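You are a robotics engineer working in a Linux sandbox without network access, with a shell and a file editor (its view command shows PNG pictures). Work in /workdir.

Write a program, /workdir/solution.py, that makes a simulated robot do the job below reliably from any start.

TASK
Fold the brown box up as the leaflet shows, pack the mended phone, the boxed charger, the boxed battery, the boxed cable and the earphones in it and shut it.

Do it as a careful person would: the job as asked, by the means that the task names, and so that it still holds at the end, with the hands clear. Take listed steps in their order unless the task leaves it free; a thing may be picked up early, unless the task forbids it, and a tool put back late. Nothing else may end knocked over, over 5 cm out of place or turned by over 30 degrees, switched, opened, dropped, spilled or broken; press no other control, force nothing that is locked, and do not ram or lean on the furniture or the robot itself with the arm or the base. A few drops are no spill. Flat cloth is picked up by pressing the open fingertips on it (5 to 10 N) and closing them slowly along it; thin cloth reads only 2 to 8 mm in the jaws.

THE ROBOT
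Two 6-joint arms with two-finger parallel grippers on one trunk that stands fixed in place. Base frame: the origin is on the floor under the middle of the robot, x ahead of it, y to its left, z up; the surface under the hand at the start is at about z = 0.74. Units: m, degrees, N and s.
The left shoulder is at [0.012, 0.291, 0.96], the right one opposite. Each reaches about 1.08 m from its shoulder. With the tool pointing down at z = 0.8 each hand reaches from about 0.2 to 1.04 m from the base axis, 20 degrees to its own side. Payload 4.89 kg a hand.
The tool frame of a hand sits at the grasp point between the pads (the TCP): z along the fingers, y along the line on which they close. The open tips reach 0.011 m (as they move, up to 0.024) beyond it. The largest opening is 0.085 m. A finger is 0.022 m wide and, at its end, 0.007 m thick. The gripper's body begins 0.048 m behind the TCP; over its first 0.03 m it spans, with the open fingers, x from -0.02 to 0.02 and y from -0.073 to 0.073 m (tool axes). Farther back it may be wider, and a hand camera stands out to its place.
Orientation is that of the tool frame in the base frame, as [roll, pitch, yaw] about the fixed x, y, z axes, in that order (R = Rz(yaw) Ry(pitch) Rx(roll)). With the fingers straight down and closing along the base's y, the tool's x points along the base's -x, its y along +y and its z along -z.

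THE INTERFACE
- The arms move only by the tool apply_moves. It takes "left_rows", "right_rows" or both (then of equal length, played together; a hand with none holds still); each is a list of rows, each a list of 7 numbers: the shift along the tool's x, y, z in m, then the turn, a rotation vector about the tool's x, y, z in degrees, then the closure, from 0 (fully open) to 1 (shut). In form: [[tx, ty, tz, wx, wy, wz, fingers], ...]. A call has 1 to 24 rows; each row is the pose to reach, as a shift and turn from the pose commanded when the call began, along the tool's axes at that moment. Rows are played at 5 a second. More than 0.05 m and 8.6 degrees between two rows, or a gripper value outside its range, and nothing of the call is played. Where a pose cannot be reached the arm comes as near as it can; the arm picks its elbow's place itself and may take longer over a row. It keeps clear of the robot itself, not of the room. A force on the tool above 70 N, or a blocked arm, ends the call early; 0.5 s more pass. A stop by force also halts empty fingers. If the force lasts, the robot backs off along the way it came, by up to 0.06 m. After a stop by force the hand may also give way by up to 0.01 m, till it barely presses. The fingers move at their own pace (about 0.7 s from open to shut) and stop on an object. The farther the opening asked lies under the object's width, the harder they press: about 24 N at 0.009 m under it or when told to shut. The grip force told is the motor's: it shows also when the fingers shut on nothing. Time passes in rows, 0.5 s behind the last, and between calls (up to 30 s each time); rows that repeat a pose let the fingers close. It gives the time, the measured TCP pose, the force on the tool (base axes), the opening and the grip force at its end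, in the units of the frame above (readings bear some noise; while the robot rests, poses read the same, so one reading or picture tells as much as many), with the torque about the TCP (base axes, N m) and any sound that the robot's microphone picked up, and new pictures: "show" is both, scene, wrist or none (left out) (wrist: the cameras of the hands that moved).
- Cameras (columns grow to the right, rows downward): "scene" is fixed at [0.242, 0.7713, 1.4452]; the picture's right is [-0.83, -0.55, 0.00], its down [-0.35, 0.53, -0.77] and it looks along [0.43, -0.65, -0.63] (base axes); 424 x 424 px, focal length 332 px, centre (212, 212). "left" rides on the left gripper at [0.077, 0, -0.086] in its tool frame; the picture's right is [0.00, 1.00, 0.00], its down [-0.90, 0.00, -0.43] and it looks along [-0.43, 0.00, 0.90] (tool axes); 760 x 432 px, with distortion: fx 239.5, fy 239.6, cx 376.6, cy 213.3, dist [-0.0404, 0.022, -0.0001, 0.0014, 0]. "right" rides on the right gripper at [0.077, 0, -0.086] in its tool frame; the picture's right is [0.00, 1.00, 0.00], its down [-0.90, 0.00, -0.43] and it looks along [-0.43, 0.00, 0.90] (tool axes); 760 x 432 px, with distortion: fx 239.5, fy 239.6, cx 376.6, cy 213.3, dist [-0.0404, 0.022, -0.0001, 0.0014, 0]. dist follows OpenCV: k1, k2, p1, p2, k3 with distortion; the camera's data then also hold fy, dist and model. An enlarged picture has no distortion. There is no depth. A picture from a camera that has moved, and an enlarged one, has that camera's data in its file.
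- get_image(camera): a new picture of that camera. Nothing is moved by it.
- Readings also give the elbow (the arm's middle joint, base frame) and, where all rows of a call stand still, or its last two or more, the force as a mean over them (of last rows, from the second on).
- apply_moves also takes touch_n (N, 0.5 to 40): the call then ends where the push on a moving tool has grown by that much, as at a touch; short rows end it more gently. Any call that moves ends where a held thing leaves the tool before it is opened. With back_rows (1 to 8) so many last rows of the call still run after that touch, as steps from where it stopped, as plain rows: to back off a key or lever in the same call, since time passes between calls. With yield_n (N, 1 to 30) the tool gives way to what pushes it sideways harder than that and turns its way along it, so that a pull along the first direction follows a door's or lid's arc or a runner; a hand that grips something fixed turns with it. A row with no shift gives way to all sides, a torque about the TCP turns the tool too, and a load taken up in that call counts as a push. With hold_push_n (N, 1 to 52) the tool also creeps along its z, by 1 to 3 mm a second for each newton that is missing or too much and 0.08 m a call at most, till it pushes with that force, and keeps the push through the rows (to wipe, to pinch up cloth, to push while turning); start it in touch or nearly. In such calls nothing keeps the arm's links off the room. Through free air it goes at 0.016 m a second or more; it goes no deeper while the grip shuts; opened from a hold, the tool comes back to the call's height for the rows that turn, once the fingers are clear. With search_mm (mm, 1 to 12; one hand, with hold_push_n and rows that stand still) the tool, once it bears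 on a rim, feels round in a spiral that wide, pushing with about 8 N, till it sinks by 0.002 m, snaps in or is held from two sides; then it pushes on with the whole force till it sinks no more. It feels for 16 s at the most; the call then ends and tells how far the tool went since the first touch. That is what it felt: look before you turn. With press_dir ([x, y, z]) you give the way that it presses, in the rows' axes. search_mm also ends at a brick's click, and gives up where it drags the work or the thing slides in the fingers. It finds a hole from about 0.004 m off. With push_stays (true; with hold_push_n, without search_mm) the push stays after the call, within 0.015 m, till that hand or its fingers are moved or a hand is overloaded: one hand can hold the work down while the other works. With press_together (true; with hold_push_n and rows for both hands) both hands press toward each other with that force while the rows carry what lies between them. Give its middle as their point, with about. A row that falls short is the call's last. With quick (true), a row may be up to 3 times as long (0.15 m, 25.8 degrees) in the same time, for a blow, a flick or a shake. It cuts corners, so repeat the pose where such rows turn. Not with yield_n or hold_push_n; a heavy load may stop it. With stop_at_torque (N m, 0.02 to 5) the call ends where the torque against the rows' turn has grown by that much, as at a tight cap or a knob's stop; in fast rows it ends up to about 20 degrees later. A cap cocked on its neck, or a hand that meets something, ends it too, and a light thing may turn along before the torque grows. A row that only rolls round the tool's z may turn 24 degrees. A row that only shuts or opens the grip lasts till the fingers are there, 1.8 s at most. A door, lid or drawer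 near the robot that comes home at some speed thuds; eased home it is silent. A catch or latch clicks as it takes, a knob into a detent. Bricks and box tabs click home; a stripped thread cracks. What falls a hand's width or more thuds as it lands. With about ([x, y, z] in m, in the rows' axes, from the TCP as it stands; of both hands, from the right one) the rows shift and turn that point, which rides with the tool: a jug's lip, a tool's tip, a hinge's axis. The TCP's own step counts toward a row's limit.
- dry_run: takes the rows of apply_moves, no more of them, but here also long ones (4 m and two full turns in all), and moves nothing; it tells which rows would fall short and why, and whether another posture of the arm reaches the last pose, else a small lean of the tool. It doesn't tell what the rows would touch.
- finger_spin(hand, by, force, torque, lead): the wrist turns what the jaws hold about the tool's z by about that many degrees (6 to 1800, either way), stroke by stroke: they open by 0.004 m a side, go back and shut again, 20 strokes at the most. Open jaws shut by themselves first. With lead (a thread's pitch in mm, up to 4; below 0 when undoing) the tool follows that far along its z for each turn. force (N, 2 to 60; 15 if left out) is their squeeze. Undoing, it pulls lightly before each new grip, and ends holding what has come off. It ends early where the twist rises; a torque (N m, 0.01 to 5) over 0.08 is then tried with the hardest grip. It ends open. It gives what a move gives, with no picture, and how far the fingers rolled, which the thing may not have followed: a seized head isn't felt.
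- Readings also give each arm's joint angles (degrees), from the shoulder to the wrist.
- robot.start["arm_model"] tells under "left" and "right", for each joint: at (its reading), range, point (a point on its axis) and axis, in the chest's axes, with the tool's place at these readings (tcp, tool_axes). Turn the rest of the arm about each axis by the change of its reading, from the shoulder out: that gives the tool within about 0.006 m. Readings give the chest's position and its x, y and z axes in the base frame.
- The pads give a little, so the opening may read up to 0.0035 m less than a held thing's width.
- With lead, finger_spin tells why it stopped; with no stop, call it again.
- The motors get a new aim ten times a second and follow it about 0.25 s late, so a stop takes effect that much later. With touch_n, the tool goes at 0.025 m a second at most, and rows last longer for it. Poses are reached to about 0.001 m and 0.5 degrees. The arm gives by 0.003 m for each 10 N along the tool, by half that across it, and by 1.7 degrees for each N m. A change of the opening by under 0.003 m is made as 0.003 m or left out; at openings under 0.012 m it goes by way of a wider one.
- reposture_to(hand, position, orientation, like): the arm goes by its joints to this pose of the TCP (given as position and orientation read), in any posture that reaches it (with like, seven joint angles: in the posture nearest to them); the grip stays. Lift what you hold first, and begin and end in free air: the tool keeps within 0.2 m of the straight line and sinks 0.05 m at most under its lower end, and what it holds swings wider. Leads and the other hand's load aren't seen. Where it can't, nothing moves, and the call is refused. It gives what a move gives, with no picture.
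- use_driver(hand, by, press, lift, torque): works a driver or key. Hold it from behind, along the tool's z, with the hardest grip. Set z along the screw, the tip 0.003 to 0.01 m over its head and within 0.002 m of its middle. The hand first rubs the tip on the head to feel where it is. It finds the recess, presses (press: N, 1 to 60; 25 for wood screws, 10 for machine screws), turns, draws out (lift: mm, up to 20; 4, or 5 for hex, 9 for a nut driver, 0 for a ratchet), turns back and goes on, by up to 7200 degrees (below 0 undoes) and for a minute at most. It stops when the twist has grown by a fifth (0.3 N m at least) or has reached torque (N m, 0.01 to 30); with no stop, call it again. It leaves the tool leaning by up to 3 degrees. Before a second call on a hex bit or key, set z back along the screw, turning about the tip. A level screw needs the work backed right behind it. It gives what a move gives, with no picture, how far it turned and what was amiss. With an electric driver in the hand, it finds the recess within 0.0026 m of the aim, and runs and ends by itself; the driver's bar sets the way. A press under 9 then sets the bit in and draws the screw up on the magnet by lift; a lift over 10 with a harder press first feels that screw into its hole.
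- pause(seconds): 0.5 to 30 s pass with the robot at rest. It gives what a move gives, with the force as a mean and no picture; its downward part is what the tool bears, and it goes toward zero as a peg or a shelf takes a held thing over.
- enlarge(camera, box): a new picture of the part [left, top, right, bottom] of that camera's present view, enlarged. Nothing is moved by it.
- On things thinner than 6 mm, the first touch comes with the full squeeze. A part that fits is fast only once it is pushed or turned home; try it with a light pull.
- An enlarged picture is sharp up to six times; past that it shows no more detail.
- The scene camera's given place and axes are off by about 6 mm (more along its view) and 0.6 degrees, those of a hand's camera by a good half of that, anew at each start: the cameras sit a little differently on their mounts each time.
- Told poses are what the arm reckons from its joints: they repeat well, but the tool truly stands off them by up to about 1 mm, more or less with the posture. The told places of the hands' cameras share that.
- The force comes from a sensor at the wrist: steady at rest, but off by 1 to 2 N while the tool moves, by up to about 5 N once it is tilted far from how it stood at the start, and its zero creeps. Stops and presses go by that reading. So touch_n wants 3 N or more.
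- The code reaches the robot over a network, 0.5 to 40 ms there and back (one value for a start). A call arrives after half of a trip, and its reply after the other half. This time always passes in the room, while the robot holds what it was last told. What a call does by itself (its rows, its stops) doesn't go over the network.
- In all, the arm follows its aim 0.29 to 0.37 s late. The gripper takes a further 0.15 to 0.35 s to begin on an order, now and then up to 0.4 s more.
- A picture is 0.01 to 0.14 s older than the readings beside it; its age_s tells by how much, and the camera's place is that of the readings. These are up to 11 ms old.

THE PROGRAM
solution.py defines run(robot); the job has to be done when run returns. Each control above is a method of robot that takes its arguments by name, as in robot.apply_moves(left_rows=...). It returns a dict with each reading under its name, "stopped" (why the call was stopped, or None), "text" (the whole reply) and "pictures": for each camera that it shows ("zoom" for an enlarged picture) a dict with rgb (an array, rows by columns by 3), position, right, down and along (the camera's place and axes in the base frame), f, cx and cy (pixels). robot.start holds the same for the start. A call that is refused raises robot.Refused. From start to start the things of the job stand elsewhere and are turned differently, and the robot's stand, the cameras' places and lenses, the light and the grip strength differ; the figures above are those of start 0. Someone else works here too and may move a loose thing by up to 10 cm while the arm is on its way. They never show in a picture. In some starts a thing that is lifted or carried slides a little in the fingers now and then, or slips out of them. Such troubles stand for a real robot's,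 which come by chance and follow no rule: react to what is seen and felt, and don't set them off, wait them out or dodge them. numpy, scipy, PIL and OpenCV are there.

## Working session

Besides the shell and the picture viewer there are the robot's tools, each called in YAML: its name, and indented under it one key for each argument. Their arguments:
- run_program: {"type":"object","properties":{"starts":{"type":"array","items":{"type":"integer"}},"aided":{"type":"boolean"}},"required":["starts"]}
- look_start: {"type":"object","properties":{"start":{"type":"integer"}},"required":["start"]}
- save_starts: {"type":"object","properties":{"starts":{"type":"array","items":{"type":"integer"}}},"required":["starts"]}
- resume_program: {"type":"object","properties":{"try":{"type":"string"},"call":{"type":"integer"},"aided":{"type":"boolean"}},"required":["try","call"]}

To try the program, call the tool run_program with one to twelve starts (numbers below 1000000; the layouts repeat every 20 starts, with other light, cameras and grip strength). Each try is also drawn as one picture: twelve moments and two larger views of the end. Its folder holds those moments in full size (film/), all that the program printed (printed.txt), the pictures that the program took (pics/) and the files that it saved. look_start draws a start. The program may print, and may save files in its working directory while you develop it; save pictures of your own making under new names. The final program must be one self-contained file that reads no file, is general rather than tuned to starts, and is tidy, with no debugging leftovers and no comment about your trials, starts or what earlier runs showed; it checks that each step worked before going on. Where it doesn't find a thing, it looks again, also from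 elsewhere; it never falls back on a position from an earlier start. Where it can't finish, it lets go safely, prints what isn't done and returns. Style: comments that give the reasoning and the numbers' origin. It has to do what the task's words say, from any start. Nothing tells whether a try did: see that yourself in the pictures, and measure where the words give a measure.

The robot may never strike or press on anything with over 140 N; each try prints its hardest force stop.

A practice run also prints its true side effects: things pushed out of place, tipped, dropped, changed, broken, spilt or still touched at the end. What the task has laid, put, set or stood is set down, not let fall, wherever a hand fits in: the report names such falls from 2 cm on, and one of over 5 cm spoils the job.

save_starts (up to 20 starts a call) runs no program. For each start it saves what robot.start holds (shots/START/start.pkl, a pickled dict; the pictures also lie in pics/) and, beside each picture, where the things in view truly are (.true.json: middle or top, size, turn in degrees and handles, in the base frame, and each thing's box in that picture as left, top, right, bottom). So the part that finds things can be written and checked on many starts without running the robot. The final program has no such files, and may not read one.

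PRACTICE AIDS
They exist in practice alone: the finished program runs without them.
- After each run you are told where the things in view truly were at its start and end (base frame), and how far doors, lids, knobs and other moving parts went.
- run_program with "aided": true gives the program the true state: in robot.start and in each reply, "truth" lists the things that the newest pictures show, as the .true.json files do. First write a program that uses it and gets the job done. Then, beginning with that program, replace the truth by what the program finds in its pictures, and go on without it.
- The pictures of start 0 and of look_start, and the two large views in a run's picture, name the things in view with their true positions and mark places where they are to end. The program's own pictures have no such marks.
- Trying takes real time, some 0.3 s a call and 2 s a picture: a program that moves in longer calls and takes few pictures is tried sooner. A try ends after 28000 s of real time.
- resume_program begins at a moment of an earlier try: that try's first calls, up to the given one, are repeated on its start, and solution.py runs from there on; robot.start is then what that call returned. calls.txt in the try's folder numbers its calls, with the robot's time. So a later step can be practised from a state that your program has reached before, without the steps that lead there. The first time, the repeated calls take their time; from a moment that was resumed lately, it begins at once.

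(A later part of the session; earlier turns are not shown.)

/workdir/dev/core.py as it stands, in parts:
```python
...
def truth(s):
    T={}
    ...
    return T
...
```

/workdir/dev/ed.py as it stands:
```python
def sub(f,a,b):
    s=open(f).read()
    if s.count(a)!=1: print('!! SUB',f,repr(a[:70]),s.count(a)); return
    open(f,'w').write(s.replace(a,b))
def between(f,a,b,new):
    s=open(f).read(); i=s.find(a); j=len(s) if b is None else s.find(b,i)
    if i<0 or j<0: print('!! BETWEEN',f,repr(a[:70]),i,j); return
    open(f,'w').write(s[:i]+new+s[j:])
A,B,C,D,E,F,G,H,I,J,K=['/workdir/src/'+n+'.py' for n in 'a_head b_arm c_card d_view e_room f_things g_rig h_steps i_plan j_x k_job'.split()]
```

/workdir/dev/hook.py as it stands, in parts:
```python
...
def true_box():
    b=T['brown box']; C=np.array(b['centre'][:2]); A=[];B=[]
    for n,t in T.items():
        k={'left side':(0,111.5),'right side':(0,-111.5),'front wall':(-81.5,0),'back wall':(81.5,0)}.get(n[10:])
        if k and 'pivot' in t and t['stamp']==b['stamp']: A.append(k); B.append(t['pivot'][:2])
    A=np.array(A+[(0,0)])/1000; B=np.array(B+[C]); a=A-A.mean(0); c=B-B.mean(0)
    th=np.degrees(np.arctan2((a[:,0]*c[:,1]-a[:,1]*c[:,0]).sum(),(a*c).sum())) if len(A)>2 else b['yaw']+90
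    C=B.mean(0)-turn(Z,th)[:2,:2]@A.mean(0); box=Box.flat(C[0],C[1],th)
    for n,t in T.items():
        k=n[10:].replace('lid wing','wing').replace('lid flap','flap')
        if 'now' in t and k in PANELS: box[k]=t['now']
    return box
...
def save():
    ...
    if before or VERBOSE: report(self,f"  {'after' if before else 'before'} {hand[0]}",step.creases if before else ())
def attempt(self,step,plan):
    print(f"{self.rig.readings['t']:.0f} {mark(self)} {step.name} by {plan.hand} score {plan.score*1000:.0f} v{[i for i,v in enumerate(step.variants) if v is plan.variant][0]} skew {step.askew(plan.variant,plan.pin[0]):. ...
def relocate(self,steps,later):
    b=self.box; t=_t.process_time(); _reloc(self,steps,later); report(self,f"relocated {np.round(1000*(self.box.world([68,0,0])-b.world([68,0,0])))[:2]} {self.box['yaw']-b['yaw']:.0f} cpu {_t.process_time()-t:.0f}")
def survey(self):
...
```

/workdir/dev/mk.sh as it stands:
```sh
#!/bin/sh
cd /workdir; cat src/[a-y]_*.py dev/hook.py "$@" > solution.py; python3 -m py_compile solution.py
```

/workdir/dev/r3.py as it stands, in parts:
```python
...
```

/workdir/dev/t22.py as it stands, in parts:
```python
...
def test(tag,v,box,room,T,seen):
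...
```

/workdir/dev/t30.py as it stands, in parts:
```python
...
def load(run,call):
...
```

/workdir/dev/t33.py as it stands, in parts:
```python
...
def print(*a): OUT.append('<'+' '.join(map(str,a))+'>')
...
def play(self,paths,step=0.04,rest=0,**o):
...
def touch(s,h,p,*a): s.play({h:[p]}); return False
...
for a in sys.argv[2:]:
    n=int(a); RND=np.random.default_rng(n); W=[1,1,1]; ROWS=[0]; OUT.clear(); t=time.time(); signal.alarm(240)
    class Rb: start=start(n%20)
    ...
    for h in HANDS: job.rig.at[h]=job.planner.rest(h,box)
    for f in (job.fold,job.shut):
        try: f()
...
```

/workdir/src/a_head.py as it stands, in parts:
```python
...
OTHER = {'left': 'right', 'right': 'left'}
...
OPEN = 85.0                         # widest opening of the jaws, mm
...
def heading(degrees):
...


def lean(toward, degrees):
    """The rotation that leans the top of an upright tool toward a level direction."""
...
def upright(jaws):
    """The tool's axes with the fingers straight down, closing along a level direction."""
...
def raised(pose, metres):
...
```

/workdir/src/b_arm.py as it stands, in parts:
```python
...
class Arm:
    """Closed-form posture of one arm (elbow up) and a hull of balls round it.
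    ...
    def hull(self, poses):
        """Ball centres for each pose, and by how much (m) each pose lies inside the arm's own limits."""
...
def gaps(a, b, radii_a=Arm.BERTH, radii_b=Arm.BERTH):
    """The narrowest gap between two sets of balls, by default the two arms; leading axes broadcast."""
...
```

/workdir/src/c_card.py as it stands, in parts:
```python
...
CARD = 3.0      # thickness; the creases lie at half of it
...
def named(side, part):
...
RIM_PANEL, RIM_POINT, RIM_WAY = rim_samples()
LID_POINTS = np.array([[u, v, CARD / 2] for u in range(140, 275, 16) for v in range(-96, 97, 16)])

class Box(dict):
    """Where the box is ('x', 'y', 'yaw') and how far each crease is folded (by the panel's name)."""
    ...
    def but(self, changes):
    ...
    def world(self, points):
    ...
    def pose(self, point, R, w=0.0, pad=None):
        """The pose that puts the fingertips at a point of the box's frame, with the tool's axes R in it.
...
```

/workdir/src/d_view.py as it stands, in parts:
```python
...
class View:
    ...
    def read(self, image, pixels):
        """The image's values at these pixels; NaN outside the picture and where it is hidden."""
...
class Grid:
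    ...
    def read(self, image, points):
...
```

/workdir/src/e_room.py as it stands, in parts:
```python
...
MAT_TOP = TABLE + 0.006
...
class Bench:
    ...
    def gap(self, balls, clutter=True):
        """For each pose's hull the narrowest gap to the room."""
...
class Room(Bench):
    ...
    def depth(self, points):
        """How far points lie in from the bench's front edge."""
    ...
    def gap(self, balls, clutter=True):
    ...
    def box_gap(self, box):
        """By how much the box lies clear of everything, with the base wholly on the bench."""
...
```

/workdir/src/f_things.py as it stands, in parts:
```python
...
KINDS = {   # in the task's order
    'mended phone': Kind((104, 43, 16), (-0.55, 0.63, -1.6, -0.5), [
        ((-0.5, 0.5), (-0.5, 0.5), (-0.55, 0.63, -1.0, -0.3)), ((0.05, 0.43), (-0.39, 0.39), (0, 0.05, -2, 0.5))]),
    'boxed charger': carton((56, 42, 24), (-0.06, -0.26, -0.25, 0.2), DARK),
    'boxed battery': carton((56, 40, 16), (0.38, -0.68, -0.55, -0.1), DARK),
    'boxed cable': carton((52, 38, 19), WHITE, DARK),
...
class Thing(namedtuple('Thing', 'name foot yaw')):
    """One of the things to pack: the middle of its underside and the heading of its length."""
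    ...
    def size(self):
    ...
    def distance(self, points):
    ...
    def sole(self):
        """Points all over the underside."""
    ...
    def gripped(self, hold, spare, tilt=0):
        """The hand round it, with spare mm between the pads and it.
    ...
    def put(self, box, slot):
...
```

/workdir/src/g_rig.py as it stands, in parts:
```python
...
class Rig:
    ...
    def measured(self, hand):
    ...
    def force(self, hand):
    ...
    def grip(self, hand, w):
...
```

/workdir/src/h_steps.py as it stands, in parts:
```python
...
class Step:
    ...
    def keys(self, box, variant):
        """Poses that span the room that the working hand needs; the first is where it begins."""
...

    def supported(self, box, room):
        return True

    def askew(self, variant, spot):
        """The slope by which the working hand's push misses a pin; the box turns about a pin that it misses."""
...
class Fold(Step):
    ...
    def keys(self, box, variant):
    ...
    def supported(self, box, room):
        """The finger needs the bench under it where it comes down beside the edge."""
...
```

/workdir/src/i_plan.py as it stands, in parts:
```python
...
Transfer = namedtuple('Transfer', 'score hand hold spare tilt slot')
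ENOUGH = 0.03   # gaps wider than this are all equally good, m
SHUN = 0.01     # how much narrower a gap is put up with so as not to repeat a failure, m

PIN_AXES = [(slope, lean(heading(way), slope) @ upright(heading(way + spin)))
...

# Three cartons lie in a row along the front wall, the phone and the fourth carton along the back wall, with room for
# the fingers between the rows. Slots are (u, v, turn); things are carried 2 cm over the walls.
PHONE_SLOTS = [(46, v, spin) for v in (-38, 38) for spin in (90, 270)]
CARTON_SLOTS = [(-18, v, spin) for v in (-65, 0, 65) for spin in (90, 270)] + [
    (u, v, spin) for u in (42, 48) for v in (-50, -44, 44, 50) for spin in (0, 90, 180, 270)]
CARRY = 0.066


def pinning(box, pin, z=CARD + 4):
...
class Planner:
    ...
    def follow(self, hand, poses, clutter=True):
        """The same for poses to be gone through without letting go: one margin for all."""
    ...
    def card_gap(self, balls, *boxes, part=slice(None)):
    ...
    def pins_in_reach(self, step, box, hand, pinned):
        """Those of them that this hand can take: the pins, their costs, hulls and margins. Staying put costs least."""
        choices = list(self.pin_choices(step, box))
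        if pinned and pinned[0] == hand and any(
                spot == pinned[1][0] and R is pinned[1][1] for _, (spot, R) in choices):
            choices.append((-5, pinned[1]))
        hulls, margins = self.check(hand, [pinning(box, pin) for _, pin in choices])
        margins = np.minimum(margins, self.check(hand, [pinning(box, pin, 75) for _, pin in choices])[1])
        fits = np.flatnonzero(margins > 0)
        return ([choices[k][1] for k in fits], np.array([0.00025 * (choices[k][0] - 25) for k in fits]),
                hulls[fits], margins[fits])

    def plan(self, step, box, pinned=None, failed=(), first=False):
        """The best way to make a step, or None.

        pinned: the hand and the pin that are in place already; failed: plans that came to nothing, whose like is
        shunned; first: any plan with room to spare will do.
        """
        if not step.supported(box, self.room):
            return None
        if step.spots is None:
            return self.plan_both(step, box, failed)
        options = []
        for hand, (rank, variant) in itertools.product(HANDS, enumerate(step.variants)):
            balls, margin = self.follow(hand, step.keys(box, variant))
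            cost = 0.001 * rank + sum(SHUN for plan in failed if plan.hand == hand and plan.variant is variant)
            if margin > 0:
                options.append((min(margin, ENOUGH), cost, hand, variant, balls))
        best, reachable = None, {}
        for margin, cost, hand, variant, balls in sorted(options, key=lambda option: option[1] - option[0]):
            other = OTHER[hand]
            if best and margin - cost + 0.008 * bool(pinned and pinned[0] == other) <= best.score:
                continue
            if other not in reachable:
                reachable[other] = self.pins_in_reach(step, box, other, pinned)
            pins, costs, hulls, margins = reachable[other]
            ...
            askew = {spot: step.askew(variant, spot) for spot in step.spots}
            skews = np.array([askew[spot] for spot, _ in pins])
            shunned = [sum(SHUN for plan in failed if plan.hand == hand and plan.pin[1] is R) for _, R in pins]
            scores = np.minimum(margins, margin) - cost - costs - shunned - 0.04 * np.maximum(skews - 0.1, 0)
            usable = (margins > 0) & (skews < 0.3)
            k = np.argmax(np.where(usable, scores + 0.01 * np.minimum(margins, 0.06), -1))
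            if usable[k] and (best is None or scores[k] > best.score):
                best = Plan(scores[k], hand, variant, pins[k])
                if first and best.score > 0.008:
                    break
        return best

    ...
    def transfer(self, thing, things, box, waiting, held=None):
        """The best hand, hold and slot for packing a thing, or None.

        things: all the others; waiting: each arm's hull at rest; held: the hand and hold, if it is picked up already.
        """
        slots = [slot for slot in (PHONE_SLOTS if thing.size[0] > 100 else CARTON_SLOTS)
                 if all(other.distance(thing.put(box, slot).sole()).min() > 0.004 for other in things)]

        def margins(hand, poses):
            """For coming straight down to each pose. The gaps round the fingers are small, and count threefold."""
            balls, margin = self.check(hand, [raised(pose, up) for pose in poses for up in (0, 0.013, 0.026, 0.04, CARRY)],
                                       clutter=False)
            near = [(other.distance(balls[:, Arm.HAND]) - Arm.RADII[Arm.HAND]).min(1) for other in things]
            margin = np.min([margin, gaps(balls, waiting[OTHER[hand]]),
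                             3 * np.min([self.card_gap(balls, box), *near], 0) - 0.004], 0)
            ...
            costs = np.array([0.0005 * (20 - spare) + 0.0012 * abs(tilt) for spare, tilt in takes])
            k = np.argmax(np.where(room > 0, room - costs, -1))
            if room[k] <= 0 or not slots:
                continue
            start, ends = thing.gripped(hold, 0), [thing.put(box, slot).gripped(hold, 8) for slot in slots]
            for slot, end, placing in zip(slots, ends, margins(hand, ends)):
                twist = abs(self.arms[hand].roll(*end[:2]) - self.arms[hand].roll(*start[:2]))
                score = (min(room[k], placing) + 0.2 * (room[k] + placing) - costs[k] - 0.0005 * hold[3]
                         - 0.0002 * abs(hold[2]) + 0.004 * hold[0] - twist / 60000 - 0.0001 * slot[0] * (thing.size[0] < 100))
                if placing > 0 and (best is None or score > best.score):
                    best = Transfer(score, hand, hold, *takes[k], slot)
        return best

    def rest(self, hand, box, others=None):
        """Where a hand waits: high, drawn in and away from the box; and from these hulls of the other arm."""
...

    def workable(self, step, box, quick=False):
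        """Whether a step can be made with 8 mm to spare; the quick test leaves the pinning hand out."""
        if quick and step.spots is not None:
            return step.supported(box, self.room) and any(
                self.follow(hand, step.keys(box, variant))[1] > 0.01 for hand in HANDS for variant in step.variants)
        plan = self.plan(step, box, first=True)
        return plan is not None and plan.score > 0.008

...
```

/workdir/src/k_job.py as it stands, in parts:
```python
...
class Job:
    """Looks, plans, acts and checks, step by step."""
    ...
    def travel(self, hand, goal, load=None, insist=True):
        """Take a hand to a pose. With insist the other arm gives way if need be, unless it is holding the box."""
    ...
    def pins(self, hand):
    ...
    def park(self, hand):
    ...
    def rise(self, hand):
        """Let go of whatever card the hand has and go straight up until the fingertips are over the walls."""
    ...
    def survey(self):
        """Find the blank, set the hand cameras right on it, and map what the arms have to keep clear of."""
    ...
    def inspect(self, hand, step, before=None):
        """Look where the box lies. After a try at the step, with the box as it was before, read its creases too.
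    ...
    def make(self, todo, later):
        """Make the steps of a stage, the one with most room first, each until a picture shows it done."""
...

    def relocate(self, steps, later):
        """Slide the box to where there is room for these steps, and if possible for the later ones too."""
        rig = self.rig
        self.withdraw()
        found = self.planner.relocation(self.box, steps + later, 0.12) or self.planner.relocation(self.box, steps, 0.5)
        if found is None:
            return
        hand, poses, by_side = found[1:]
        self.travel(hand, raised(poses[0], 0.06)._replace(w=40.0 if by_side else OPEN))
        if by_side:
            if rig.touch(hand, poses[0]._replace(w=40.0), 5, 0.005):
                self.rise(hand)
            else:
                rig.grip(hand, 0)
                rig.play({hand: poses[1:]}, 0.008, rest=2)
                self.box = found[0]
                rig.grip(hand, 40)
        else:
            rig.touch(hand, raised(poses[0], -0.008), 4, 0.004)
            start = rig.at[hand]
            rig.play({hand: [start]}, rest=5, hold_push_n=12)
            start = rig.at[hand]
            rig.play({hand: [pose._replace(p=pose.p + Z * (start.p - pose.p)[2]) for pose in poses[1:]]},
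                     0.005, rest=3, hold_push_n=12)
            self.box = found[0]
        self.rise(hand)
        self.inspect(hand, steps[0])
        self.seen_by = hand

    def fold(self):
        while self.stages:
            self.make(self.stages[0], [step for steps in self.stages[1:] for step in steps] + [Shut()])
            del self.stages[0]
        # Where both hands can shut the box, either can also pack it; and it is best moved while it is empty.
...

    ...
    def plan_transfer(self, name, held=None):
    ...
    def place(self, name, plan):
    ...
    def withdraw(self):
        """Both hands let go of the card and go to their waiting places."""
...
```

```bash
cd /workdir; cat src/f_things.py; cat dev/t24.py
```

```text
# ---------------------------------------------------------------------------------------------- seeing the things

# Colours are measured against the bare bench: log(red / green), log(blue / green), and the least and the most of
# log(brightness), which runs from shade to full light.
BENCH, ON_MAT = (0, 0, -0.7, 0.1), (-0.02, 0.05, -1.6, -0.85)
BROWN, SHADED = (0.14, -0.2, -0.9, -0.1), (0.21, -0.3, -1.7, -0.7)
WHITE, DARK = (-0.02, 0.06, -0.1, 0.4), (0, 0.05, -1.7, -0.8)

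# Size in mm, and the prints on top, each as its x and y spans (shares of the size) and its colour, painted in turn.
Kind = namedtuple('Kind', 'size flank prints')


def carton(size, colour, stripe):
    """A coloured carton with its name across the top and the brand in a stripe; lettering blurs to a mixed colour."""
    red, blue, dim, bright = colour
    mixed = (0.55 * red, 0.55 * blue, -0.85, -0.25) if stripe is DARK else (0.3 * red, 0.3 * blue, -0.3, 0.3)
    name = (0.85 * red, 0.85 * blue, dim - 0.4, bright + 0.1)
    return Kind(size, (red, blue, dim - 0.7, bright - 0.15), [
        ((-0.5, 0.5), (-0.5, 0.5), colour), ((-0.42, 0.42), (-0.2, 0.05), name),
        ((-0.5, 0.5), (0.2, 0.5), stripe), ((-0.34, 0.34), (0.26, 0.43), mixed)])


KINDS = {   # in the task's order
    'mended phone': Kind((104, 43, 16), (-0.55, 0.63, -1.6, -0.5), [
        ((-0.5, 0.5), (-0.5, 0.5), (-0.55, 0.63, -1.0, -0.3)), ((0.05, 0.43), (-0.39, 0.39), (0, 0.05, -2, 0.5))]),
    'boxed charger': carton((56, 42, 24), (-0.06, -0.26, -0.25, 0.2), DARK),
    'boxed battery': carton((56, 40, 16), (0.38, -0.68, -0.55, -0.1), DARK),
    'boxed cable': carton((52, 38, 19), WHITE, DARK),
    'earphones': carton((44, 40, 19), (0.33, 0.55, -0.55, 0.0), WHITE),
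}


class Thing(namedtuple('Thing', 'name foot yaw')):
    """One of the things to pack: the middle of its underside and the heading of its length."""

    @property
    def size(self):
        return np.array(KINDS[self.name].size)

    @property
    def axes(self):
        return turn(Z, self.yaw)

    def world(self, points):
        return self.foot + np.asarray(points) @ self.axes.T / 1000

    def corners(self):
        return self.world(self.size * list(itertools.product((-0.5, 0.5), (-0.5, 0.5), (0, 1))))

    def distance(self, points):
        beyond = abs((points - self.foot) @ self.axes - Z * self.size / 2000) - self.size / 2000
        return np.linalg.norm(np.maximum(beyond, 0), axis=-1)

    def sole(self):
        """Points all over the underside."""
        return self.world(self.size * list(itertools.product(np.linspace(-0.5, 0.5, 7), np.linspace(-0.5, 0.5, 4), [0])))

    def gripped(self, hold, spare, tilt=0):
        """The hand round it, with spare mm between the pads and it.

        hold: the axis that the jaws close along and which way round, the tool's lean about that axis, and how
        high (mm) the pads' lowest corner stays over the ground. tilt leans the tool along that axis instead.
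        """
        across, flip, slope, clear = hold
        jaws, w = flip * self.axes[:, across], self.size[across]
        R, corner = lean(jaws, tilt) @ lean(np.cross(Z, jaws), slope) @ upright(jaws), 11 * np.sin(np.radians(slope))
        tip = Z * (clear + abs(corner) + abs(tilt) * 0.2) - np.cross(Z, jaws) * corner
        return Pose(self.foot + (tip - R[:, 2] * tip_length(w)) / 1000, R, w + spare)

    def put(self, box, slot):
        u, v, spin = slot
        return self._replace(foot=box.world([u, v, CARD]), yaw=box['yaw'] + spin)

    def packed(self, box):
        """Whether it lies in the tray, clear of where the flap and the wings come down."""
        u, v, _ = box.local(self.corners()).T
        return u.min() > -63 and u.max() < 77 and abs(v).max() < 102


class Finder:
    """Finds the things in one picture, each by sliding its coloured outline over the picture as seen from above."""

    def __init__(self, view, box, room):
        self.view, self.box, self.room = view, box, room
        logs = np.log(cv2.GaussianBlur(view.rgb.astype(np.float32), (0, 0), 0.7) + 6)
        card, mat = silhouette(box, view.project, view.light.shape), np.zeros(view.light.shape, np.uint8)
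        fill(mat, view.project(room.mat + Z * (MAT_TOP - TABLE)))
        spots = room.spots[::2, ::2].reshape(-1, 3)
        spots = spots[(room.depth(spots) > 0.01) & (spots @ room.wall[0] > room.wall[1] + 0.01)]
        pixels = view.project(spots)
        bare = np.flatnonzero(view.read((card | mat).astype(float), pixels) == 0)
        bare = bare[np.argsort(np.linalg.norm(spots[bare] - view.place[0], axis=1))[:2500]]
        samples = np.array([view.read(logs[..., k], pixels[bare]) for k in range(3)]).T
        if len(samples) < 30:
            raise Failed('the picture shows no bench to judge colours by')
        red, green, blue = (logs - np.median(samples[samples.sum(1) >= np.median(samples.sum(1))], 0)).transpose(2, 0, 1)
        self.reading = red - green, blue - green, (red + green + blue) / 3
        # What lies behind a thing is known but for a few pixels, which helps with the white carton above all.
        self.ground = np.min([np.where(cv2.dilate(where.astype(np.uint8), np.ones((9, 9), np.uint8)), self.unlike(colour, 0.75), 6)
                              for colour, where in ((BENCH, (card | mat) == 0), (ON_MAT, mat), (BROWN, card), (SHADED, card))], 0)

    def unlike(self, colour, spread=1.0):
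        """Per pixel its squared distance from a colour, in units of that colour's spread, up to 6."""
        red, blue, light = self.reading
        hue = np.hypot(red - colour[0], blue - colour[1]) / (0.08 + 0.16 * np.hypot(*colour[:2])) / spread
        return np.minimum(hue ** 2 + ((light - np.clip(light, *colour[2:])) / 0.15) ** 2, 6)

    def level(self, point):
        """The height of what a thing lies on there: tray, mat or bench."""
        if (abs(self.box.local(point)[:2]) < (82, 112)).all():
            return TABLE + CARD / 1000
        on_mat = cv2.pointPolygonTest(self.room.mat[:, :2].astype(np.float32), tuple(map(float, point[:2])), False) > 0
        return MAT_TOP if on_mat else TABLE

    def match(self, thing, maps, reach, cell, yaws):
        """The best place within reach (m), and its gain: by how much the thing fits its pixels better than ground."""
        kind, eye, top = KINDS[thing.name], self.view.place[0], thing.world(Z * thing.size)[2]
        half = thing.size[0] / 2000 + 0.025
        grid, stencil = Grid(thing.foot, reach + half, cell), Grid(thing.foot, half, cell)
        spots = grid.points(top)
        pixels = self.view.project(spots).astype(np.float32)
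        on_bench = (self.room.depth(spots) > -0.02) & (spots @ self.room.wall[0] > self.room.wall[1])
        gains = [cv2.remap(gain, pixels, None, cv2.INTER_LINEAR) * on_bench for gain in maps]
        found = []
        for yaw in yaws:
            turned = thing._replace(yaw=yaw)
            corners = turned.corners()
            cells = stencil.cells(eye + (corners - eye) * (top - eye[2]) / (corners[:, 2:] - eye[2]))
            painted = np.zeros((stencil.size, stencil.size), np.uint8)
            fill(painted, cv2.convexHull(cells.astype(np.float32))[:, 0])
            for k, ((x0, x1), (y0, y1), _) in enumerate(kind.prints):
                fill(painted, stencil.cells(turned.world(thing.size * [[x0, y0, 0], [x1, y0, 0], [x1, y1, 0], [x0, y1, 0]])), k + 2)
            score = sum(cv2.matchTemplate(gain, (painted == k + 1).astype(np.float32), cv2.TM_CCORR)
                        for k, gain in enumerate(gains))
            _, best, _, place = cv2.minMaxLoc(score)
            foot = np.array([*(grid.corner + cell * (np.array(place) + stencil.size // 2)), 0])
            found.append((best, best / (painted > 0).sum(), turned._replace(foot=foot + Z * self.level(foot))))
        return max(found, key=lambda entry: entry[0])[:0:-1]

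    def find(self, name, near, reach):
        """The likeliest place of a thing within reach (m) of a point, and its gain."""
        kind = KINDS[name]
        maps = [(self.ground - self.unlike(colour)).astype(np.float32)
                for colour in [kind.flank] + [colour for *_, colour in kind.prints]]
        near = np.array([*near[:2], self.level(near)])
        thing, _ = self.match(Thing(name, near, 0), maps, reach, 0.002, range(0, 360, 10))
        thing, _ = self.match(thing, maps, 0.016, 0.001, thing.yaw + np.r_[-8:9:4, 172:189:4])
        return self.match(thing, maps, 0.003, 0.0005, thing.yaw + np.arange(-3, 3.1, 1))


# A thing in full view gains 3 to 5 of the possible 6, and chance patterns up to 2. The white carton on the pale
# bench gains no more than those, so a faint finding has to do once nothing better is seen anywhere.
CLEARLY, FAINTLY = 2.4, 1.2


exec(open('/workdir/dev/core.py').read())
for s in map(int,sys.argv[1:]):
    room,_,arms=rough(s); box=Box(pickle.load(open(f'dev/cache/box{s}.pkl','rb'))).but({'back wall':45.,'lid':17.,'flap':101.,'left wing':58.,'right wing':58.,'left back ear':88.,'right back ear':88.}); T=truth(s)
    if not all(n in T for n in KINDS): print(s,'missing',[n for n in KINDS if n not in T])
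    P=Planner(arms,room); things={n:Thing(n,np.array([*T[n]['centre'][:2],MAT_TOP]),T[n]['yaw']) for n in KINDS if n in T}
    waiting={h:arms[h].hull([P.rest(h,box)])[0][0] for h in HANDS}; out=[]; t0=time.time()
    for n in things:
        th=things[n]; p=P.transfer(th,[t for t in things.values() if t.name!=n],box,waiting)
        if p is None: out.append('NONE'); continue
        g=th.gripped(p.hold,0); goal=th.put(box,p.slot); path=P.route(p.hand,raised(g,CARRY),raised(goal.gripped(p.hold,0),CARRY),waiting[OTHER[p.hand]],box,(th.sole()-g.p)@g.R)
        out.append(f"{p.hand[0]}{'LW'[p.hold[0]]}{p.hold[2]}/{p.hold[3]}{'t%d'%p.tilt if p.tilt else ''} {p.slot[0]},{p.slot[1]} {P.dbg[0]*1000:.0f},{P.dbg[1]*1000:.0f} "+('NOWAY' if not path else f"h{(max(q.p[2] for q in path)-g.p[2])*1000:.0f}")); things[n]=goal
    print(f'{s:2d}',' '.join(f'{o:30s}' for o in out),f'{time.time()-t0:.0f}s',flush=True)
```

```bash
cd /workdir && cat > /tmp/e3.py <<'P'
exec(open('/workdir/dev/ed.py').read())
sub(H,"""    def supported(self, box, room):
        return True
""","""    def supported(self, box, variant, room):
        return True
""")
sub(H,'''    def supported(self, box, room):
        """The finger needs the bench under it where it comes down beside the edge."""
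        return room.depth(box.world(self.variants[0][0] + self.out * (self.length + 10))) > 0.015
''','''    def supported(self, box, variant, room):
        """The bench has to be under the crease, and under the finger where it comes down beside the edge."""
        return room.depth(box.world([variant[0], variant[0] + self.out * (self.length + 10)])).min() > 0.015
''')
sub(I,"""        fits = np.flatnonzero(margins > 0)
""","""        fits = np.flatnonzero((margins > 0) & (self.room.depth(hulls[:, -1]) > 0.02))
""")
sub(I,"""        if not step.supported(box, self.room):
            return None
        if step.spots""","""        if step.spots""")
sub(I,"""            balls, margin = self.follow(hand, step.keys(box, variant))
            cost = 0.001 * rank + sum(SHUN for plan in failed if plan.hand == hand and plan.variant is variant)
            if margin > 0:
""","""            balls, margin = self.follow(hand, step.keys(box, variant))
            cost = 0.001 * rank + sum(SHUN for plan in failed if plan.hand == hand and plan.variant is variant)
            if margin > 0 and step.supported(box, variant, self.room):
""")
between(I,"    def workable(self",None,'''    def workable(self, step, box, spare=SPARE, quick=False):
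        """Whether a step can be made with that much room to spare; the quick test leaves the pinning hand out."""
        if quick and step.spots is not None:
            return any(step.supported(box, variant, self.room) and self.follow(hand, step.keys(box, variant))[1] > spare
                       for hand in HANDS for variant in step.variants)
        plan = self.plan(step, box, first=True)
        return plan is not None and plan.score > spare

    def all_workable(self, box, steps, spare, order):
        """The same for steps made one after the other. What fails moves to the front of order, for the next test."""
        states = list(itertools.accumulate((step.result for step in steps), Box.but, initial=box))
        for quick in (True, False):
            for k in order:
                if not self.workable(steps[k], states[k], spare, quick):
                    order.insert(0, order.pop(order.index(k)))
                    return False
        return True

    def relocation(self, box, steps, reach, spare=SPARE):
        """Where to slide the box, in one leg or two, to the nearest place at which all these steps can be made.

        By an upright side the box can be turned as well. A flat blank follows dragging fingertips, but not round.
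        reach: how far to search, in m; a turn of 5 degrees counts as 1 cm.
        """
        shifts = np.arange(-0.24, 0.241, 0.02)
        tries = sorted((np.hypot(dx, dy) + abs(spin) * 0.002, dx, dy, spin) for dx in shifts for dy in shifts
                       for spin in (range(-190, 191, 10) if box.handles() else [0]))
        order = list(range(len(steps)))
        for _, dx, dy, spin in itertools.takewhile(lambda entry: entry[0] <= reach, tries[1:]):
            goal = box.slid([dx, dy, 0], spin)
            if self.room.depth(goal.world(BALANCE)) > (0.06 if box.handles() else 0.11) \\
                    and self.room.box_gap(goal) > 0.007 + spare and self.all_workable(goal, steps, spare, order):
                asides = [0 * X] + [far * heading(way) for far in (0.05, 0.1) for way in range(0, 360, 45)]
                for stops in [[goal]] + [[box.slid(aside + [dx / 2, dy / 2, 0], spin / 2), goal] for aside in asides]:
                    if all(map(self.slide, [box] + stops, stops)):
                        return stops
        return []

    def slide(self, box, goal):
        """A hand and its poses to slide the box straight to the goal, or None."""
        shift, spin = goal.world(BALANCE) - box.world(BALANCE), goal['yaw'] - box['yaw']
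        way = [box.slid(k * shift, k * spin) for k in np.linspace(0, 1, 2 + int(np.linalg.norm(shift) / 0.015 + abs(spin) / 4))]
        if min(map(self.room.box_gap, way)) < min(0.004, self.room.box_gap(box) - 0.004):
            return None
        holds = [(slope, (handle, lean(X, slope) @ upright(flip * Y), 0.0))
                 for handle in box.handles() for flip in (1, -1) for slope in (0, 25, -25)]
        best = None
        for hand, (slope, hold) in itertools.product(
                HANDS, holds or [(0, (BALANCE, upright(jaws), OPEN)) for jaws in (X, -X, Y, -Y)]):
            poses = [place.pose(*hold) for place in way]
            margin = self.follow(hand, [raised(poses[0], 0.06), *poses, raised(poses[-1], 0.06)])[1]
            score = min(margin, ENOUGH) - abs(slope) / 3000
            if margin > 0.003 and (best is None or score > best[0]):
                best = (score, hand, poses)
        return best and best[1:]


''')
sub(I,"""ENOUGH = 0.03   # gaps wider than this are all equally good, m
""","""ENOUGH = 0.03   # gaps wider than this are all equally good, m
SPARE = 0.008   # the gap that a new place for the box should leave, since the box gets there to about 5 mm
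""")
sub(I,"if first and best.score > 0.008:","if first and best.score > SPARE:")
sub(C,"""LID_POINTS =""","""BALANCE = np.array([68, 0, CARD])   # the middle of the blank's weight
LID_POINTS =""")
sub(C,"""    @property
    def axes(self):""",'''    def slid(self, shift, spin):
        """The box shifted, and turned about its point of balance."""
        turned = self.but({'yaw': self['yaw'] + spin})
        x, y, _ = turned.world([0, 0, 0]) + self.world(BALANCE) - turned.world(BALANCE) + shift
        return turned.but({'x': x, 'y': y})

    def handles(self):
        """The middles of the sides that stand up, by which the box can be gripped."""
        return [[0, side * 111.5, 30] for side in (1, -1) if self[named(side, 'side')] > 75]

    @property
    def axes(self):''')
between(K,"    def relocate(self","    def fold(self",'''    def relocate(self, steps, later):
        """Slide the box to where there is room for these steps, and if possible for the later ones too."""
        self.withdraw()
        find = self.planner.relocation
        for goal in find(self.box, steps + later, 0.12) or find(self.box, steps, 0.6) or find(self.box, steps, 0.6, 0):
            found = self.planner.slide(self.box, goal)
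            if found is None:
                return
            self.park(OTHER[found[0]])
            self.slide(*found, goal)
            self.rise(found[0])
            self.inspect(found[0], steps[0])
            self.seen_by = found[0]

    def slide(self, hand, poses, goal):
        """Take the box along, by a side that stands up or else under the open fingertips."""
        rig = self.rig
        if self.box.handles():
            self.travel(hand, raised(poses[0], 0.06)._replace(w=40.0))
            if rig.touch(hand, poses[0]._replace(w=40.0), 5, 0.005):
                return
            rig.grip(hand, 0)
            rig.play({hand: poses[1:]}, 0.008, rest=2)
            rig.grip(hand, 40)
        else:
            self.travel(hand, raised(poses[0], 0.06))
            rig.touch(hand, raised(poses[0], -0.008), 4, 0.004)
            rig.play({hand: [rig.at[hand]]}, rest=5, hold_push_n=12)
            rig.play({hand: [raised(pose, (rig.at[hand].p - pose.p)[2]) for pose in poses[1:]]}, 0.005, rest=3, hold_push_n=12)
        self.box = goal

''')
P
python3 /tmp/e3.py; grep -n "68, 0, 0" src/*.py | cut -c1-150
python3 - <<'P'
import re
f='/workdir/dev/t33.py'; s=open(f).read()
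s=s.replace("    for f in (job.fold,job.shut):","""    T=truth(n%20); job.things={k:Thing(k,np.array([*T[k]['centre'][:2],MAT_TOP]),T[k]['yaw']) for k in KINDS if k in T}
    def pack():
        for k in list(job.things):
            p=job.plan_transfer(k); th=job.things[k]; job.park(OTHER[p.hand]); g=th.gripped(p.hold,0)
            job.travel(p.hand,raised(th.gripped(p.hold,p.spare,p.tilt),CARRY)); goal=th.put(job.box,p.slot)
            job.travel(p.hand,raised(goal.gripped(p.hold,0),CARRY),(th.sole()-g.p)@g.R); job.things[k]=goal; OUT.append(f'{p.hand[0]}{p.score*1000:.0f}')
    for f in (job.fold,pack,job.shut):""").replace("signal.alarm(240)","signal.alarm(500)")
open(f,'w').write(s)
P
(python3 dev/t33.py 0 7 > /tmp/o1 2>&1 &  python3 dev/t33.py 0 1 8 13 18 > /tmp/o2 2>&1; wait; cat /tmp/o1 /tmp/o2)
```

```text
src/e_room.py:47:        far = np.linalg.norm(self.spots - box.world([68, 0, 0]), axis=-1)
7 ls:l30 rs:r18 le:l30 MOVE[[-8, 0] -110 68s] re:l16 fw:l27 iw:l32 lw:l28 MOVE[[6, 4] 0 4s] rw:r27 f:r10 MOVE[[2, 0] 40 9s] bw:r12 MOVE[[-8, -8] -120 89s] l30 l28 l28 l3 FAILED no hand has room for it worst [10. 12. 13.] 181s
1 rs:l30 MOVE[[0, 2] -10 4s] ls:l11 re:l30 MOVE[[-2, -2] 20 6s] le:r9 fw:l5 iw:l27 rw:l30 f:l11 MOVE[[6, 0] 40 42s] lw:r10 MOVE[[-6, -2] -10 4s] bw:r28 l30 l21 l30 l2 l15 worst [ 4.  5. 13.] 68s
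8 ls:l30 rs:r24 re:r36 le:l30 MOVE[[6, 0] 10 2s] fw:r18 iw:r30 rw:r29 lw:l13 f:r11 bw:r30 r29 r26 r29 r23 r18 worst [ 5. 29. 13.] 13s
13 ls:l30 rs:r24 re:r35 le:l30 fw:r18 iw:r30 lw:l30 rw:r26 f:l5 bw:l28 MOVE[[-2, 0] 0 0s] r26 r22 r29 r28 r19 worst [ 8. 12. 12.] 11s
18 ls:l30 rs:r24 re:r36 le:l30 MOVE[[6, -4] 0 2s] fw:r18 iw:r30 lw:l28 rw:r14 MOVE[[-6, -2] 20 8s] f:l10 bw:l28 MOVE[[0, 0] -10 0s] r30 r26 r29 r29 r19 worst [ 7. 14. 13.] 21s
```

```bash
cd /workdir && python3 - <<'P'
f='/workdir/dev/t33.py'; s=open(f).read()
s=s.replace("    def pack():\n","    def pack():\n        pickle.dump((dict(job.box),{k:tuple(v) for k,v in job.things.items()}),open(f'dev/cache/pack{n}.pkl','wb'))\n")
s=s.replace("OUT.append(f'{p.hand[0]}{p.score*1000:.0f}')","OUT.append(f'{p.hand[0]}{p.score*1000:.0f}{p.slot}{p.hold}')")
open(f,'w').write(s)
P
(python3 dev/t33.py 0 7 > /tmp/o1 2>&1 &  python3 dev/t33.py 0 1  > /tmp/o2 2>&1; wait; cat /tmp/o1 /tmp/o2)
```

```text
7 ls:l30 rs:r18 le:l30 MOVE[[-8, 0] -110 94s] re:l16 fw:l27 iw:l32 lw:l28 MOVE[[6, 4] 0 5s] rw:r27 f:r10 MOVE[[2, 0] 40 12s] bw:r12 MOVE[[-8, -8] -120 106s] l30(46, 38, 90)(1, 1, 0, 4) l28(-18, 0, 90)(0, -1, 0, 4) l28(-18, -65, 90)(1, -1, -12, 4) l3(48, -44, 180)(0, -1, 24, 4) FAILED no hand has room for it worst [10. 12. 13.] 231s
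1 rs:l30 MOVE[[0, 2] -10 5s] ls:l11 re:l30 MOVE[[-2, -2] 20 7s] le:r9 fw:l5 iw:l27 rw:l30 f:l11 MOVE[[6, 0] 40 57s] lw:r10 MOVE[[-6, -2] -10 6s] bw:r28 l30(46, -38, 90)(1, -1, 0, 4) l21(-18, -65, 90)(1, -1, 24, np.int64(14)) l30(-18, 65, 90)(1, 1, 0, np.int64(6)) l2(-18, 0, 90)(1, 1, -44, np.int64(9)) l15(48, 44, 270)(1, -1, 12, 4) worst [ 4.  5. 13.] 91s
```

```bash
cd /workdir && cat > dev/t36.py <<'P'
exec(open('/workdir/dev/t30.py').read().split("if __name__")[0])
n=int(sys.argv[1]); run=f'074_start{n}'
S,_=pickle.load(open(f'runs/{run}/state.pkl','rb')); P,box,s=load(run,sorted(S)[1])
b,th=pickle.load(open(f'dev/cache/pack{n}.pkl','rb')); box=Box(b); th={k:Thing(*v) for k,v in th.items()}
print({k:round(box[k],3) for k in ('x','y','yaw')}, P.room.wall, P.room.front)
waiting={h:P.arms[h].hull([P.rest(h,box)])[0][0] for h in HANDS}
for k,t in th.items():
    print(k,t.foot,t.yaw,'wall',t.foot@P.room.wall[0]-P.room.wall[1],{h:round(np.linalg.norm((t.foot-P.arms[h].base)[:2]),3) for h in HANDS})
    for h in HANDS:
        res=[]
        for across in (1,0):
          for flip in (1,-1):
            for slope in (0,12,-12,24,-24,34,-34,44,-44):
              for tilt in (0,9,-9):
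                if t.size[across]>60: continue
                ps=[raised(t.gripped((across,flip,slope,4),12,tilt),u) for u in (0,CARRY)]; B,own=P.arms[h].hull(ps)
                m=[own.min(),P.room.gap(B,False).min(),gaps(B,waiting[OTHER[h]]).min()]; res.append((min(m),(np.array(m)*1000).round(),across,flip,slope,tilt))
        res.sort(key=lambda r:-r[0]); print('   ',h,[r[1:] for r in res[:3]])
P
python3 dev/t36.py 7; python3 dev/t36.py 1 | tail -6
```

```text
{'x': np.float64(0.616), 'y': np.float64(0.39), 'yaw': np.float64(-162.828)} (array([-0.7071,  0.7071,  0.    ]), np.float64(-0.7393504453054669)) (array([0.7071, 0.7071, 0.    ]), np.float64(0.536))
mended phone [0.813 0.176 0.746] -91.0 wall 0.28892342568963625 {'left': np.float64(0.792), 'right': np.float64(0.96)}
    left [(array([ 78.,  53., 391.]), 1, 1, 12, 0), (array([ 86.,  53., 344.]), 1, 1, -12, 0), (array([ 64.,  53., 344.]), 1, -1, 12, 0)]
    right [(array([ 44.,  46., 302.]), 1, 1, -24, -9), (array([ 44.,  46., 302.]), 1, -1, 24, 9), (array([ 48.,  43., 317.]), 1, 1, -34, -9)]
boxed charger [0.905 0.195 0.746] -98.0 wall 0.2373046306630182 {'left': np.float64(0.874), 'right': np.float64(1.045)}
    left [(array([ 90.,  54., 370.]), 0, -1, 12, 0), (array([137.,  52., 375.]), 0, -1, 24, 0), (array([ 69.,  48., 393.]), 1, 1, 12, -9)]
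    right [(array([ -5.,   5., 358.]), 1, 1, -44, -9), (array([ -5.,   5., 358.]), 1, -1, 44, 9), (array([-12.,  37., 283.]), 0, 1, -44, 9)]
boxed battery [0.897 0.09  0.746] -89.0 wall 0.1687152728879231 {'left': np.float64(0.9), 'right': np.float64(0.98)}
    left [(array([ 61.,  54., 319.]), 0, -1, 12, 0), (array([104.,  52., 319.]), 0, -1, 24, 0), (array([ 49.,  52., 363.]), 1, 1, 24, 0)]
    right [(array([ 59.,  39., 308.]), 0, -1, 34, -9), (array([ 43.,  38., 297.]), 0, -1, 34, 0), (array([ 35.,  46., 319.]), 0, -1, 24, -9)]
boxed cable [0.994 0.189 0.746] -92.0 wall 0.17012948645029624 {'left': np.float64(0.962), 'right': np.float64(1.115)}
    left [(array([ 47.,  52., 362.]), 0, -1, 24, 0), (array([ 55.,  46., 380.]), 0, -1, 24, 9), (array([ 85.,  40., 377.]), 0, -1, 34, 9)]
    right [(array([-69.,  37., 312.]), 0, 1, -44, 9), (array([-69.,  19., 312.]), 0, -1, 44, -9), (array([-81.,  42., 314.]), 0, 1, -34, 9)]
earphones [0.987 0.084 0.746] -100.0 wall 0.10083302189401455 {'left': np.float64(0.986), 'right': np.float64(1.055)}
    left [(array([ 61.,  40., 337.]), 0, -1, 34, 9), (array([ 48.,  40., 307.]), 0, -1, 34, -9), (array([ 55.,  39., 322.]), 0, -1, 34, 0)]
    right [(array([-13.,  38., 341.]), 0, 1, -44, 9), (array([-13.,  19., 341.]), 0, -1, 44, -9), (array([-23.,  39., 345.]), 0, 1, -34, 9)]
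boxed cable [0.995 0.034 0.746] -159.0 wall 0.15780812660035337 {'left': np.float64(1.011), 'right': np.float64(1.039)}
    left [(array([ 27.,  37., 361.]), 0, 1, -44, 9), (array([ 22.,  38., 275.]), 1, 1, -44, -9), (array([ 24.,  20., 275.]), 1, -1, 44, 9)]
    right [(array([ 20.,  20., 353.]), 1, -1, 44, 9), (array([ 27.,  20., 374.]), 1, -1, 44, -9), (array([ 24.,  18., 364.]), 1, -1, 44, 0)]
earphones [0.896 0.    0.746] -167.0 wall 0.20377006737747894 {'left': np.float64(0.935), 'right': np.float64(0.935)}
    left [(array([ 53.,  52., 269.]), 1, -1, 24, 0), (array([ 48.,  48., 337.]), 0, 1, -34, 0), (array([ 76.,  46., 284.]), 1, -1, 24, 9)]
    right [(array([ 74.,  52., 342.]), 1, -1, 24, 0), (array([ 64.,  46., 326.]), 1, -1, 24, 9), (array([ 83.,  46., 357.]), 1, -1, 24, -9)]
```

```bash
cd /workdir && cat > dev/t37.py <<'P'
exec(open('/workdir/dev/t30.py').read().split("if __name__")[0])
n=7; run=f'074_start{n}'
S,_=pickle.load(open(f'runs/{run}/state.pkl','rb')); P,box,s=load(run,sorted(S)[1])
b,th=pickle.load(open(f'dev/cache/pack{n}.pkl','rb')); box=Box(b); th={k:Thing(*v) for k,v in th.items()}
names=list(KINDS); placed=[th[k].put(box,sl) for k,sl in zip(names,[(46,38,90),(-18,0,90),(-18,-65,90),(48,-44,180)])]
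t=th['earphones']; h='left'
for hold in [(0,-1,24,4),(0,-1,34,4),(0,1,-34,4),(0,1,-24,4),(0,-1,24,9),(0,-1,34,9)]:
    B,own=P.arms[h].hull([raised(t.gripped(hold,20,ti),u) for ti in (0,) for u in (0,CARRY)]); print(hold,'pick own',round(own.min()*1000))
    for slot in [(-18,65,sp) for sp in (0,90,180,270)]+[(-30,60,sp) for sp in (0,90,180,270)]:
        ps=[raised(t.put(box,slot).gripped(hold,8),u) for u in (0,0.013,0.026,0.04,CARRY)]; B,own=P.arms[h].hull(ps)
        near=min((o.distance(B[:,Arm.HAND])-Arm.RADII[Arm.HAND]).min() for o in placed)
        print('    ',slot,(np.array([own.min(),P.room.gap(B,False).min(),P.card_gap(B,box).min(),near])*1000).round())
P
python3 dev/t37.py
```

```text
(0, -1, 24, 4) pick own 24
     (-18, 65, 0) [77. 48.  5.  6.]
     (-18, 65, 90) [135.  48.  -7.  -0.]
     (-18, 65, 180) [51. 48.  5.  6.]
     (-18, 65, 270) [-5. 48.  1.  0.]
     (-30, 60, 0) [77. 48.  1. 17.]
     (-30, 60, 90) [136.  48.  -7.  -5.]
     (-30, 60, 180) [52. 48.  1. 18.]
     (-30, 60, 270) [-6. 48.  3. -5.]
(0, -1, 34, 4) pick own 55
     (-18, 65, 0) [73. 36.  3.  6.]
     (-18, 65, 90) [130.  36. -34.  -0.]
     (-18, 65, 180) [46. 36.  3.  6.]
     (-18, 65, 270) [-7. 36. -3.  0.]
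     (-30, 60, 0) [72. 36. -3. 14.]
     (-30, 60, 90) [131.  36. -42.  -5.]
     (-30, 60, 180) [47. 36. -3. 18.]
     (-30, 60, 270) [-7. 36. -0. -5.]
(0, 1, -34, 4) pick own -13
     (-18, 65, 0) [77. 45.  3.  6.]
     (-18, 65, 90) [ -1.  45. -34.  -0.]
     (-18, 65, 180) [44. 45.  3.  6.]
     (-18, 65, 270) [154.  45.  -3.   0.]
     (-30, 60, 0) [78. 45. -3. 14.]
     (-30, 60, 90) [ -2.  45. -42.  -5.]
     (-30, 60, 180) [43. 45. -3. 18.]
     (-30, 60, 270) [152.  45.  -0.  -5.]
(0, 1, -24, 4) pick own -13
     (-18, 65, 0) [73. 48.  5.  6.]
     (-18, 65, 90) [-1. 48. -7. -0.]
     (-18, 65, 180) [63. 48.  5.  6.]
     (-18, 65, 270) [153.  48.   1.   0.]
     (-30, 60, 0) [73. 48.  1. 17.]
     (-30, 60, 90) [-2. 48. -7. -5.]
     (-30, 60, 180) [63. 48.  1. 18.]
     (-30, 60, 270) [152.  48.   3.  -5.]
(0, -1, 24, 9) pick own 24
     (-18, 65, 0) [77. 53.  9.  7.]
     (-18, 65, 90) [135.  53.  -2.  -0.]
     (-18, 65, 180) [51. 53. 10.  7.]
     (-18, 65, 270) [-5. 53.  5.  0.]
     (-30, 60, 0) [77. 53.  3. 18.]
     (-30, 60, 90) [136.  53.  -2.  -5.]
     (-30, 60, 180) [52. 53.  3. 18.]
     (-30, 60, 270) [-6. 53.  7. -5.]
(0, -1, 34, 9) pick own 55
     (-18, 65, 0) [73. 41.  7.  7.]
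     (-18, 65, 90) [130.  41. -32.  -0.]
     (-18, 65, 180) [46. 41.  7.  7.]
     (-18, 65, 270) [-7. 41.  2.  0.]
     (-30, 60, 0) [72. 41.  2. 17.]
     (-30, 60, 90) [131.  41. -38.  -5.]
     (-30, 60, 180) [47. 41.  2. 19.]
     (-30, 60, 270) [-7. 41.  4. -5.]
```

```bash
cd /workdir && cat > /tmp/e4.py <<'P'
exec(open('/workdir/dev/ed.py').read())
between(I,"# Three cartons lie","CARRY =",'''# Three cartons lie in a row along the front wall, the phone and the fourth carton along the back wall, with room for
# the fingers between the rows. Slots are (u, v, turn), each with what it costs the things that follow.
PHONE_SLOTS = {(46, v, spin): 0 for v in (-38, 38) for spin in (90, 270)}
CARTON_SLOTS = {**{(-18, v, spin): 0 if spin % 180 else 0.01 for v in (-65, 0, 65) for spin in (0, 90, 180, 270)},
                **{(u, v, spin): 0.006 for u in (42, 48) for v in (-50, -44, 44, 50) for spin in (0, 90, 180, 270)}}
''')
sub(I,"CARRY = 0.066\n","CARRY = 0.066   # things are carried 2 cm over the walls\n")
sub(I,"""        slots = [slot for slot in (PHONE_SLOTS if thing.size[0] > 100 else CARTON_SLOTS)
                 if all(""","""        prices = PHONE_SLOTS if thing.size[0] > 100 else CARTON_SLOTS
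        slots = [slot for slot in prices
                 if all(""")
sub(I,"- 0.0001 * slot[0] * (thing.size[0] < 100))","- prices[slot])")
sub(E,"box.world([68, 0, 0])","box.world(BALANCE)")
sub('/workdir/dev/hook.py',"def attempt(self,step,plan):\n","def attempt(self,step,plan):\n    o=OTHER[plan.hand]\n    if self.pins(o) and self.pinned[1] is plan.pin: print(f'   pinF{self.rig.force(o)[2]:.0f} d{1000*np.linalg.norm(self.rig.measured(o).p-pinning(self.box,plan.pin).p):.0f}')\n")
P
python3 /tmp/e4.py; dev/mk.sh dev/r3.py; sed -i 's/{p.slot}{p.hold}//' dev/t33.py; (python3 dev/t33.py 0 0 2 3 5 9 11 12 14 15 16 17 19 > /tmp/o1 2>&1 &  python3 dev/t33.py 0.25 24 26 30 28 33 38 20 22 23 > /tmp/o2 2>&1; wait; cat /tmp/o1 /tmp/o2 | sed 's/left side/ls/g; s/right side/rs/g')
```

```text
Traceback (most recent call last):
  File "/workdir/dev/t33.py", line 57, in <module>
    else: R,box,_=rough(n%20)
                  ~~~~~^^^^^^
  File "<string>", line 60, in rough
  File "/workdir/src/e_room.py", line 43, in __init__
    light = np.array([view.from_above(np.log(view.light), grid) for view in views])
                      ^^^^^^^^^^^^^^^
AttributeError: 'Dummy' object has no attribute 'from_above'
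24 ls:l30 rs:r24 le:l30 re:r21 fw:r18 iw:l30 rw:r29 lw:l28 <left wing: x> lw:l25 f:r15 bw:r30 MOVE[[-2, 0] 0 0s] r30 r26 r29 r28 r17 worst [ 4. 12. 13.] 17s
26 ls:l30 rs:r24 <rs: x> rs:r21 <rs: x> rs:r13 le:l30 re:r11 MOVE[[2, 0] 10 2s] fw:r18 iw:r30 <inner wall: x> iw:r28 rw:r29 <right wing: x> rw:r27 lw:l26 f:r15 bw:r19 r29 r25 r28 r15 r15 worst [ 5. 11. 13.] 18s
30 rs:l30 <rs: x> rs:r30 ls:r26 <ls: x> ls:r22 le:l30 re:l14 fw:r15 iw:r33 <inner wall: x> iw:r28 lw:l28 f:l11 MOVE[[-2, 0] 10 5s] rw:l12 bw:l17 MOVE[[2, 0] -60 21s] r20 r23 r28 r28 r17 worst [ 4. 10. 13.] 43s
28 ls:l30 rs:r24 re:r36 le:l30 <left ears: x> le:l29 <left ears: x> le:l28 MOVE[[6, 0] 10 2s] fw:r18 iw:r30 rw:r29 lw:l13 f:r11 bw:r30 r29 r25 r28 r22 r17 worst [ 5. 18. 13.] 16s
33 ls:l30 rs:r24 re:r35 le:l30 fw:r18 iw:r30 lw:l30 rw:r26 f:l5 <flap: x> f:l-1 bw:l28 <back wall: x> bw:l18 <back wall: x> bw:l8 <back wall: x> bw:l-2 MOVE[[-2, 0] 0 0s] r26 r20 r27 r27 r18 worst [2. 9. 5.] 14s
38 ls:l30 rs:r24 <rs: x> rs:l22 le:l30 re:r30 MOVE[[6, -4] 0 2s] fw:r18 <front wall: x> fw:r16 iw:r34 lw:l28 rw:r14 MOVE[[-6, -2] 20 9s] f:l10 <flap: x> f:l9 <flap: x> f:l-2 bw:l28 MOVE[[0, 0] -10 0s] r30 r24 r27 r27 r18 worst [ 6.  1. 13.] 26s
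Traceback (most recent call last):
  File "/workdir/dev/t33.py", line 57, in <module>
    else: R,box,_=rough(n%20)
                  ~~~~~^^^^^^
  File "<string>", line 60, in rough
  File "/workdir/src/e_room.py", line 43, in __init__
    light = np.array([view.from_above(np.log(view.light), grid) for view in views])
                      ^^^^^^^^^^^^^^^
AttributeError: 'Dummy' object has no attribute 'from_above'
```

```bash
cd /workdir && cat > dev/s5.py <<'P'
def run(robot):
    job=Job(robot)
    try:
        job.survey(); job.stages=job.stages[:2]
        while job.stages: job.make(job.stages[0],[]); del job.stages[0]
    finally: save()
P
dev/mk.sh dev/s5.py
```

```text
(no output)
```

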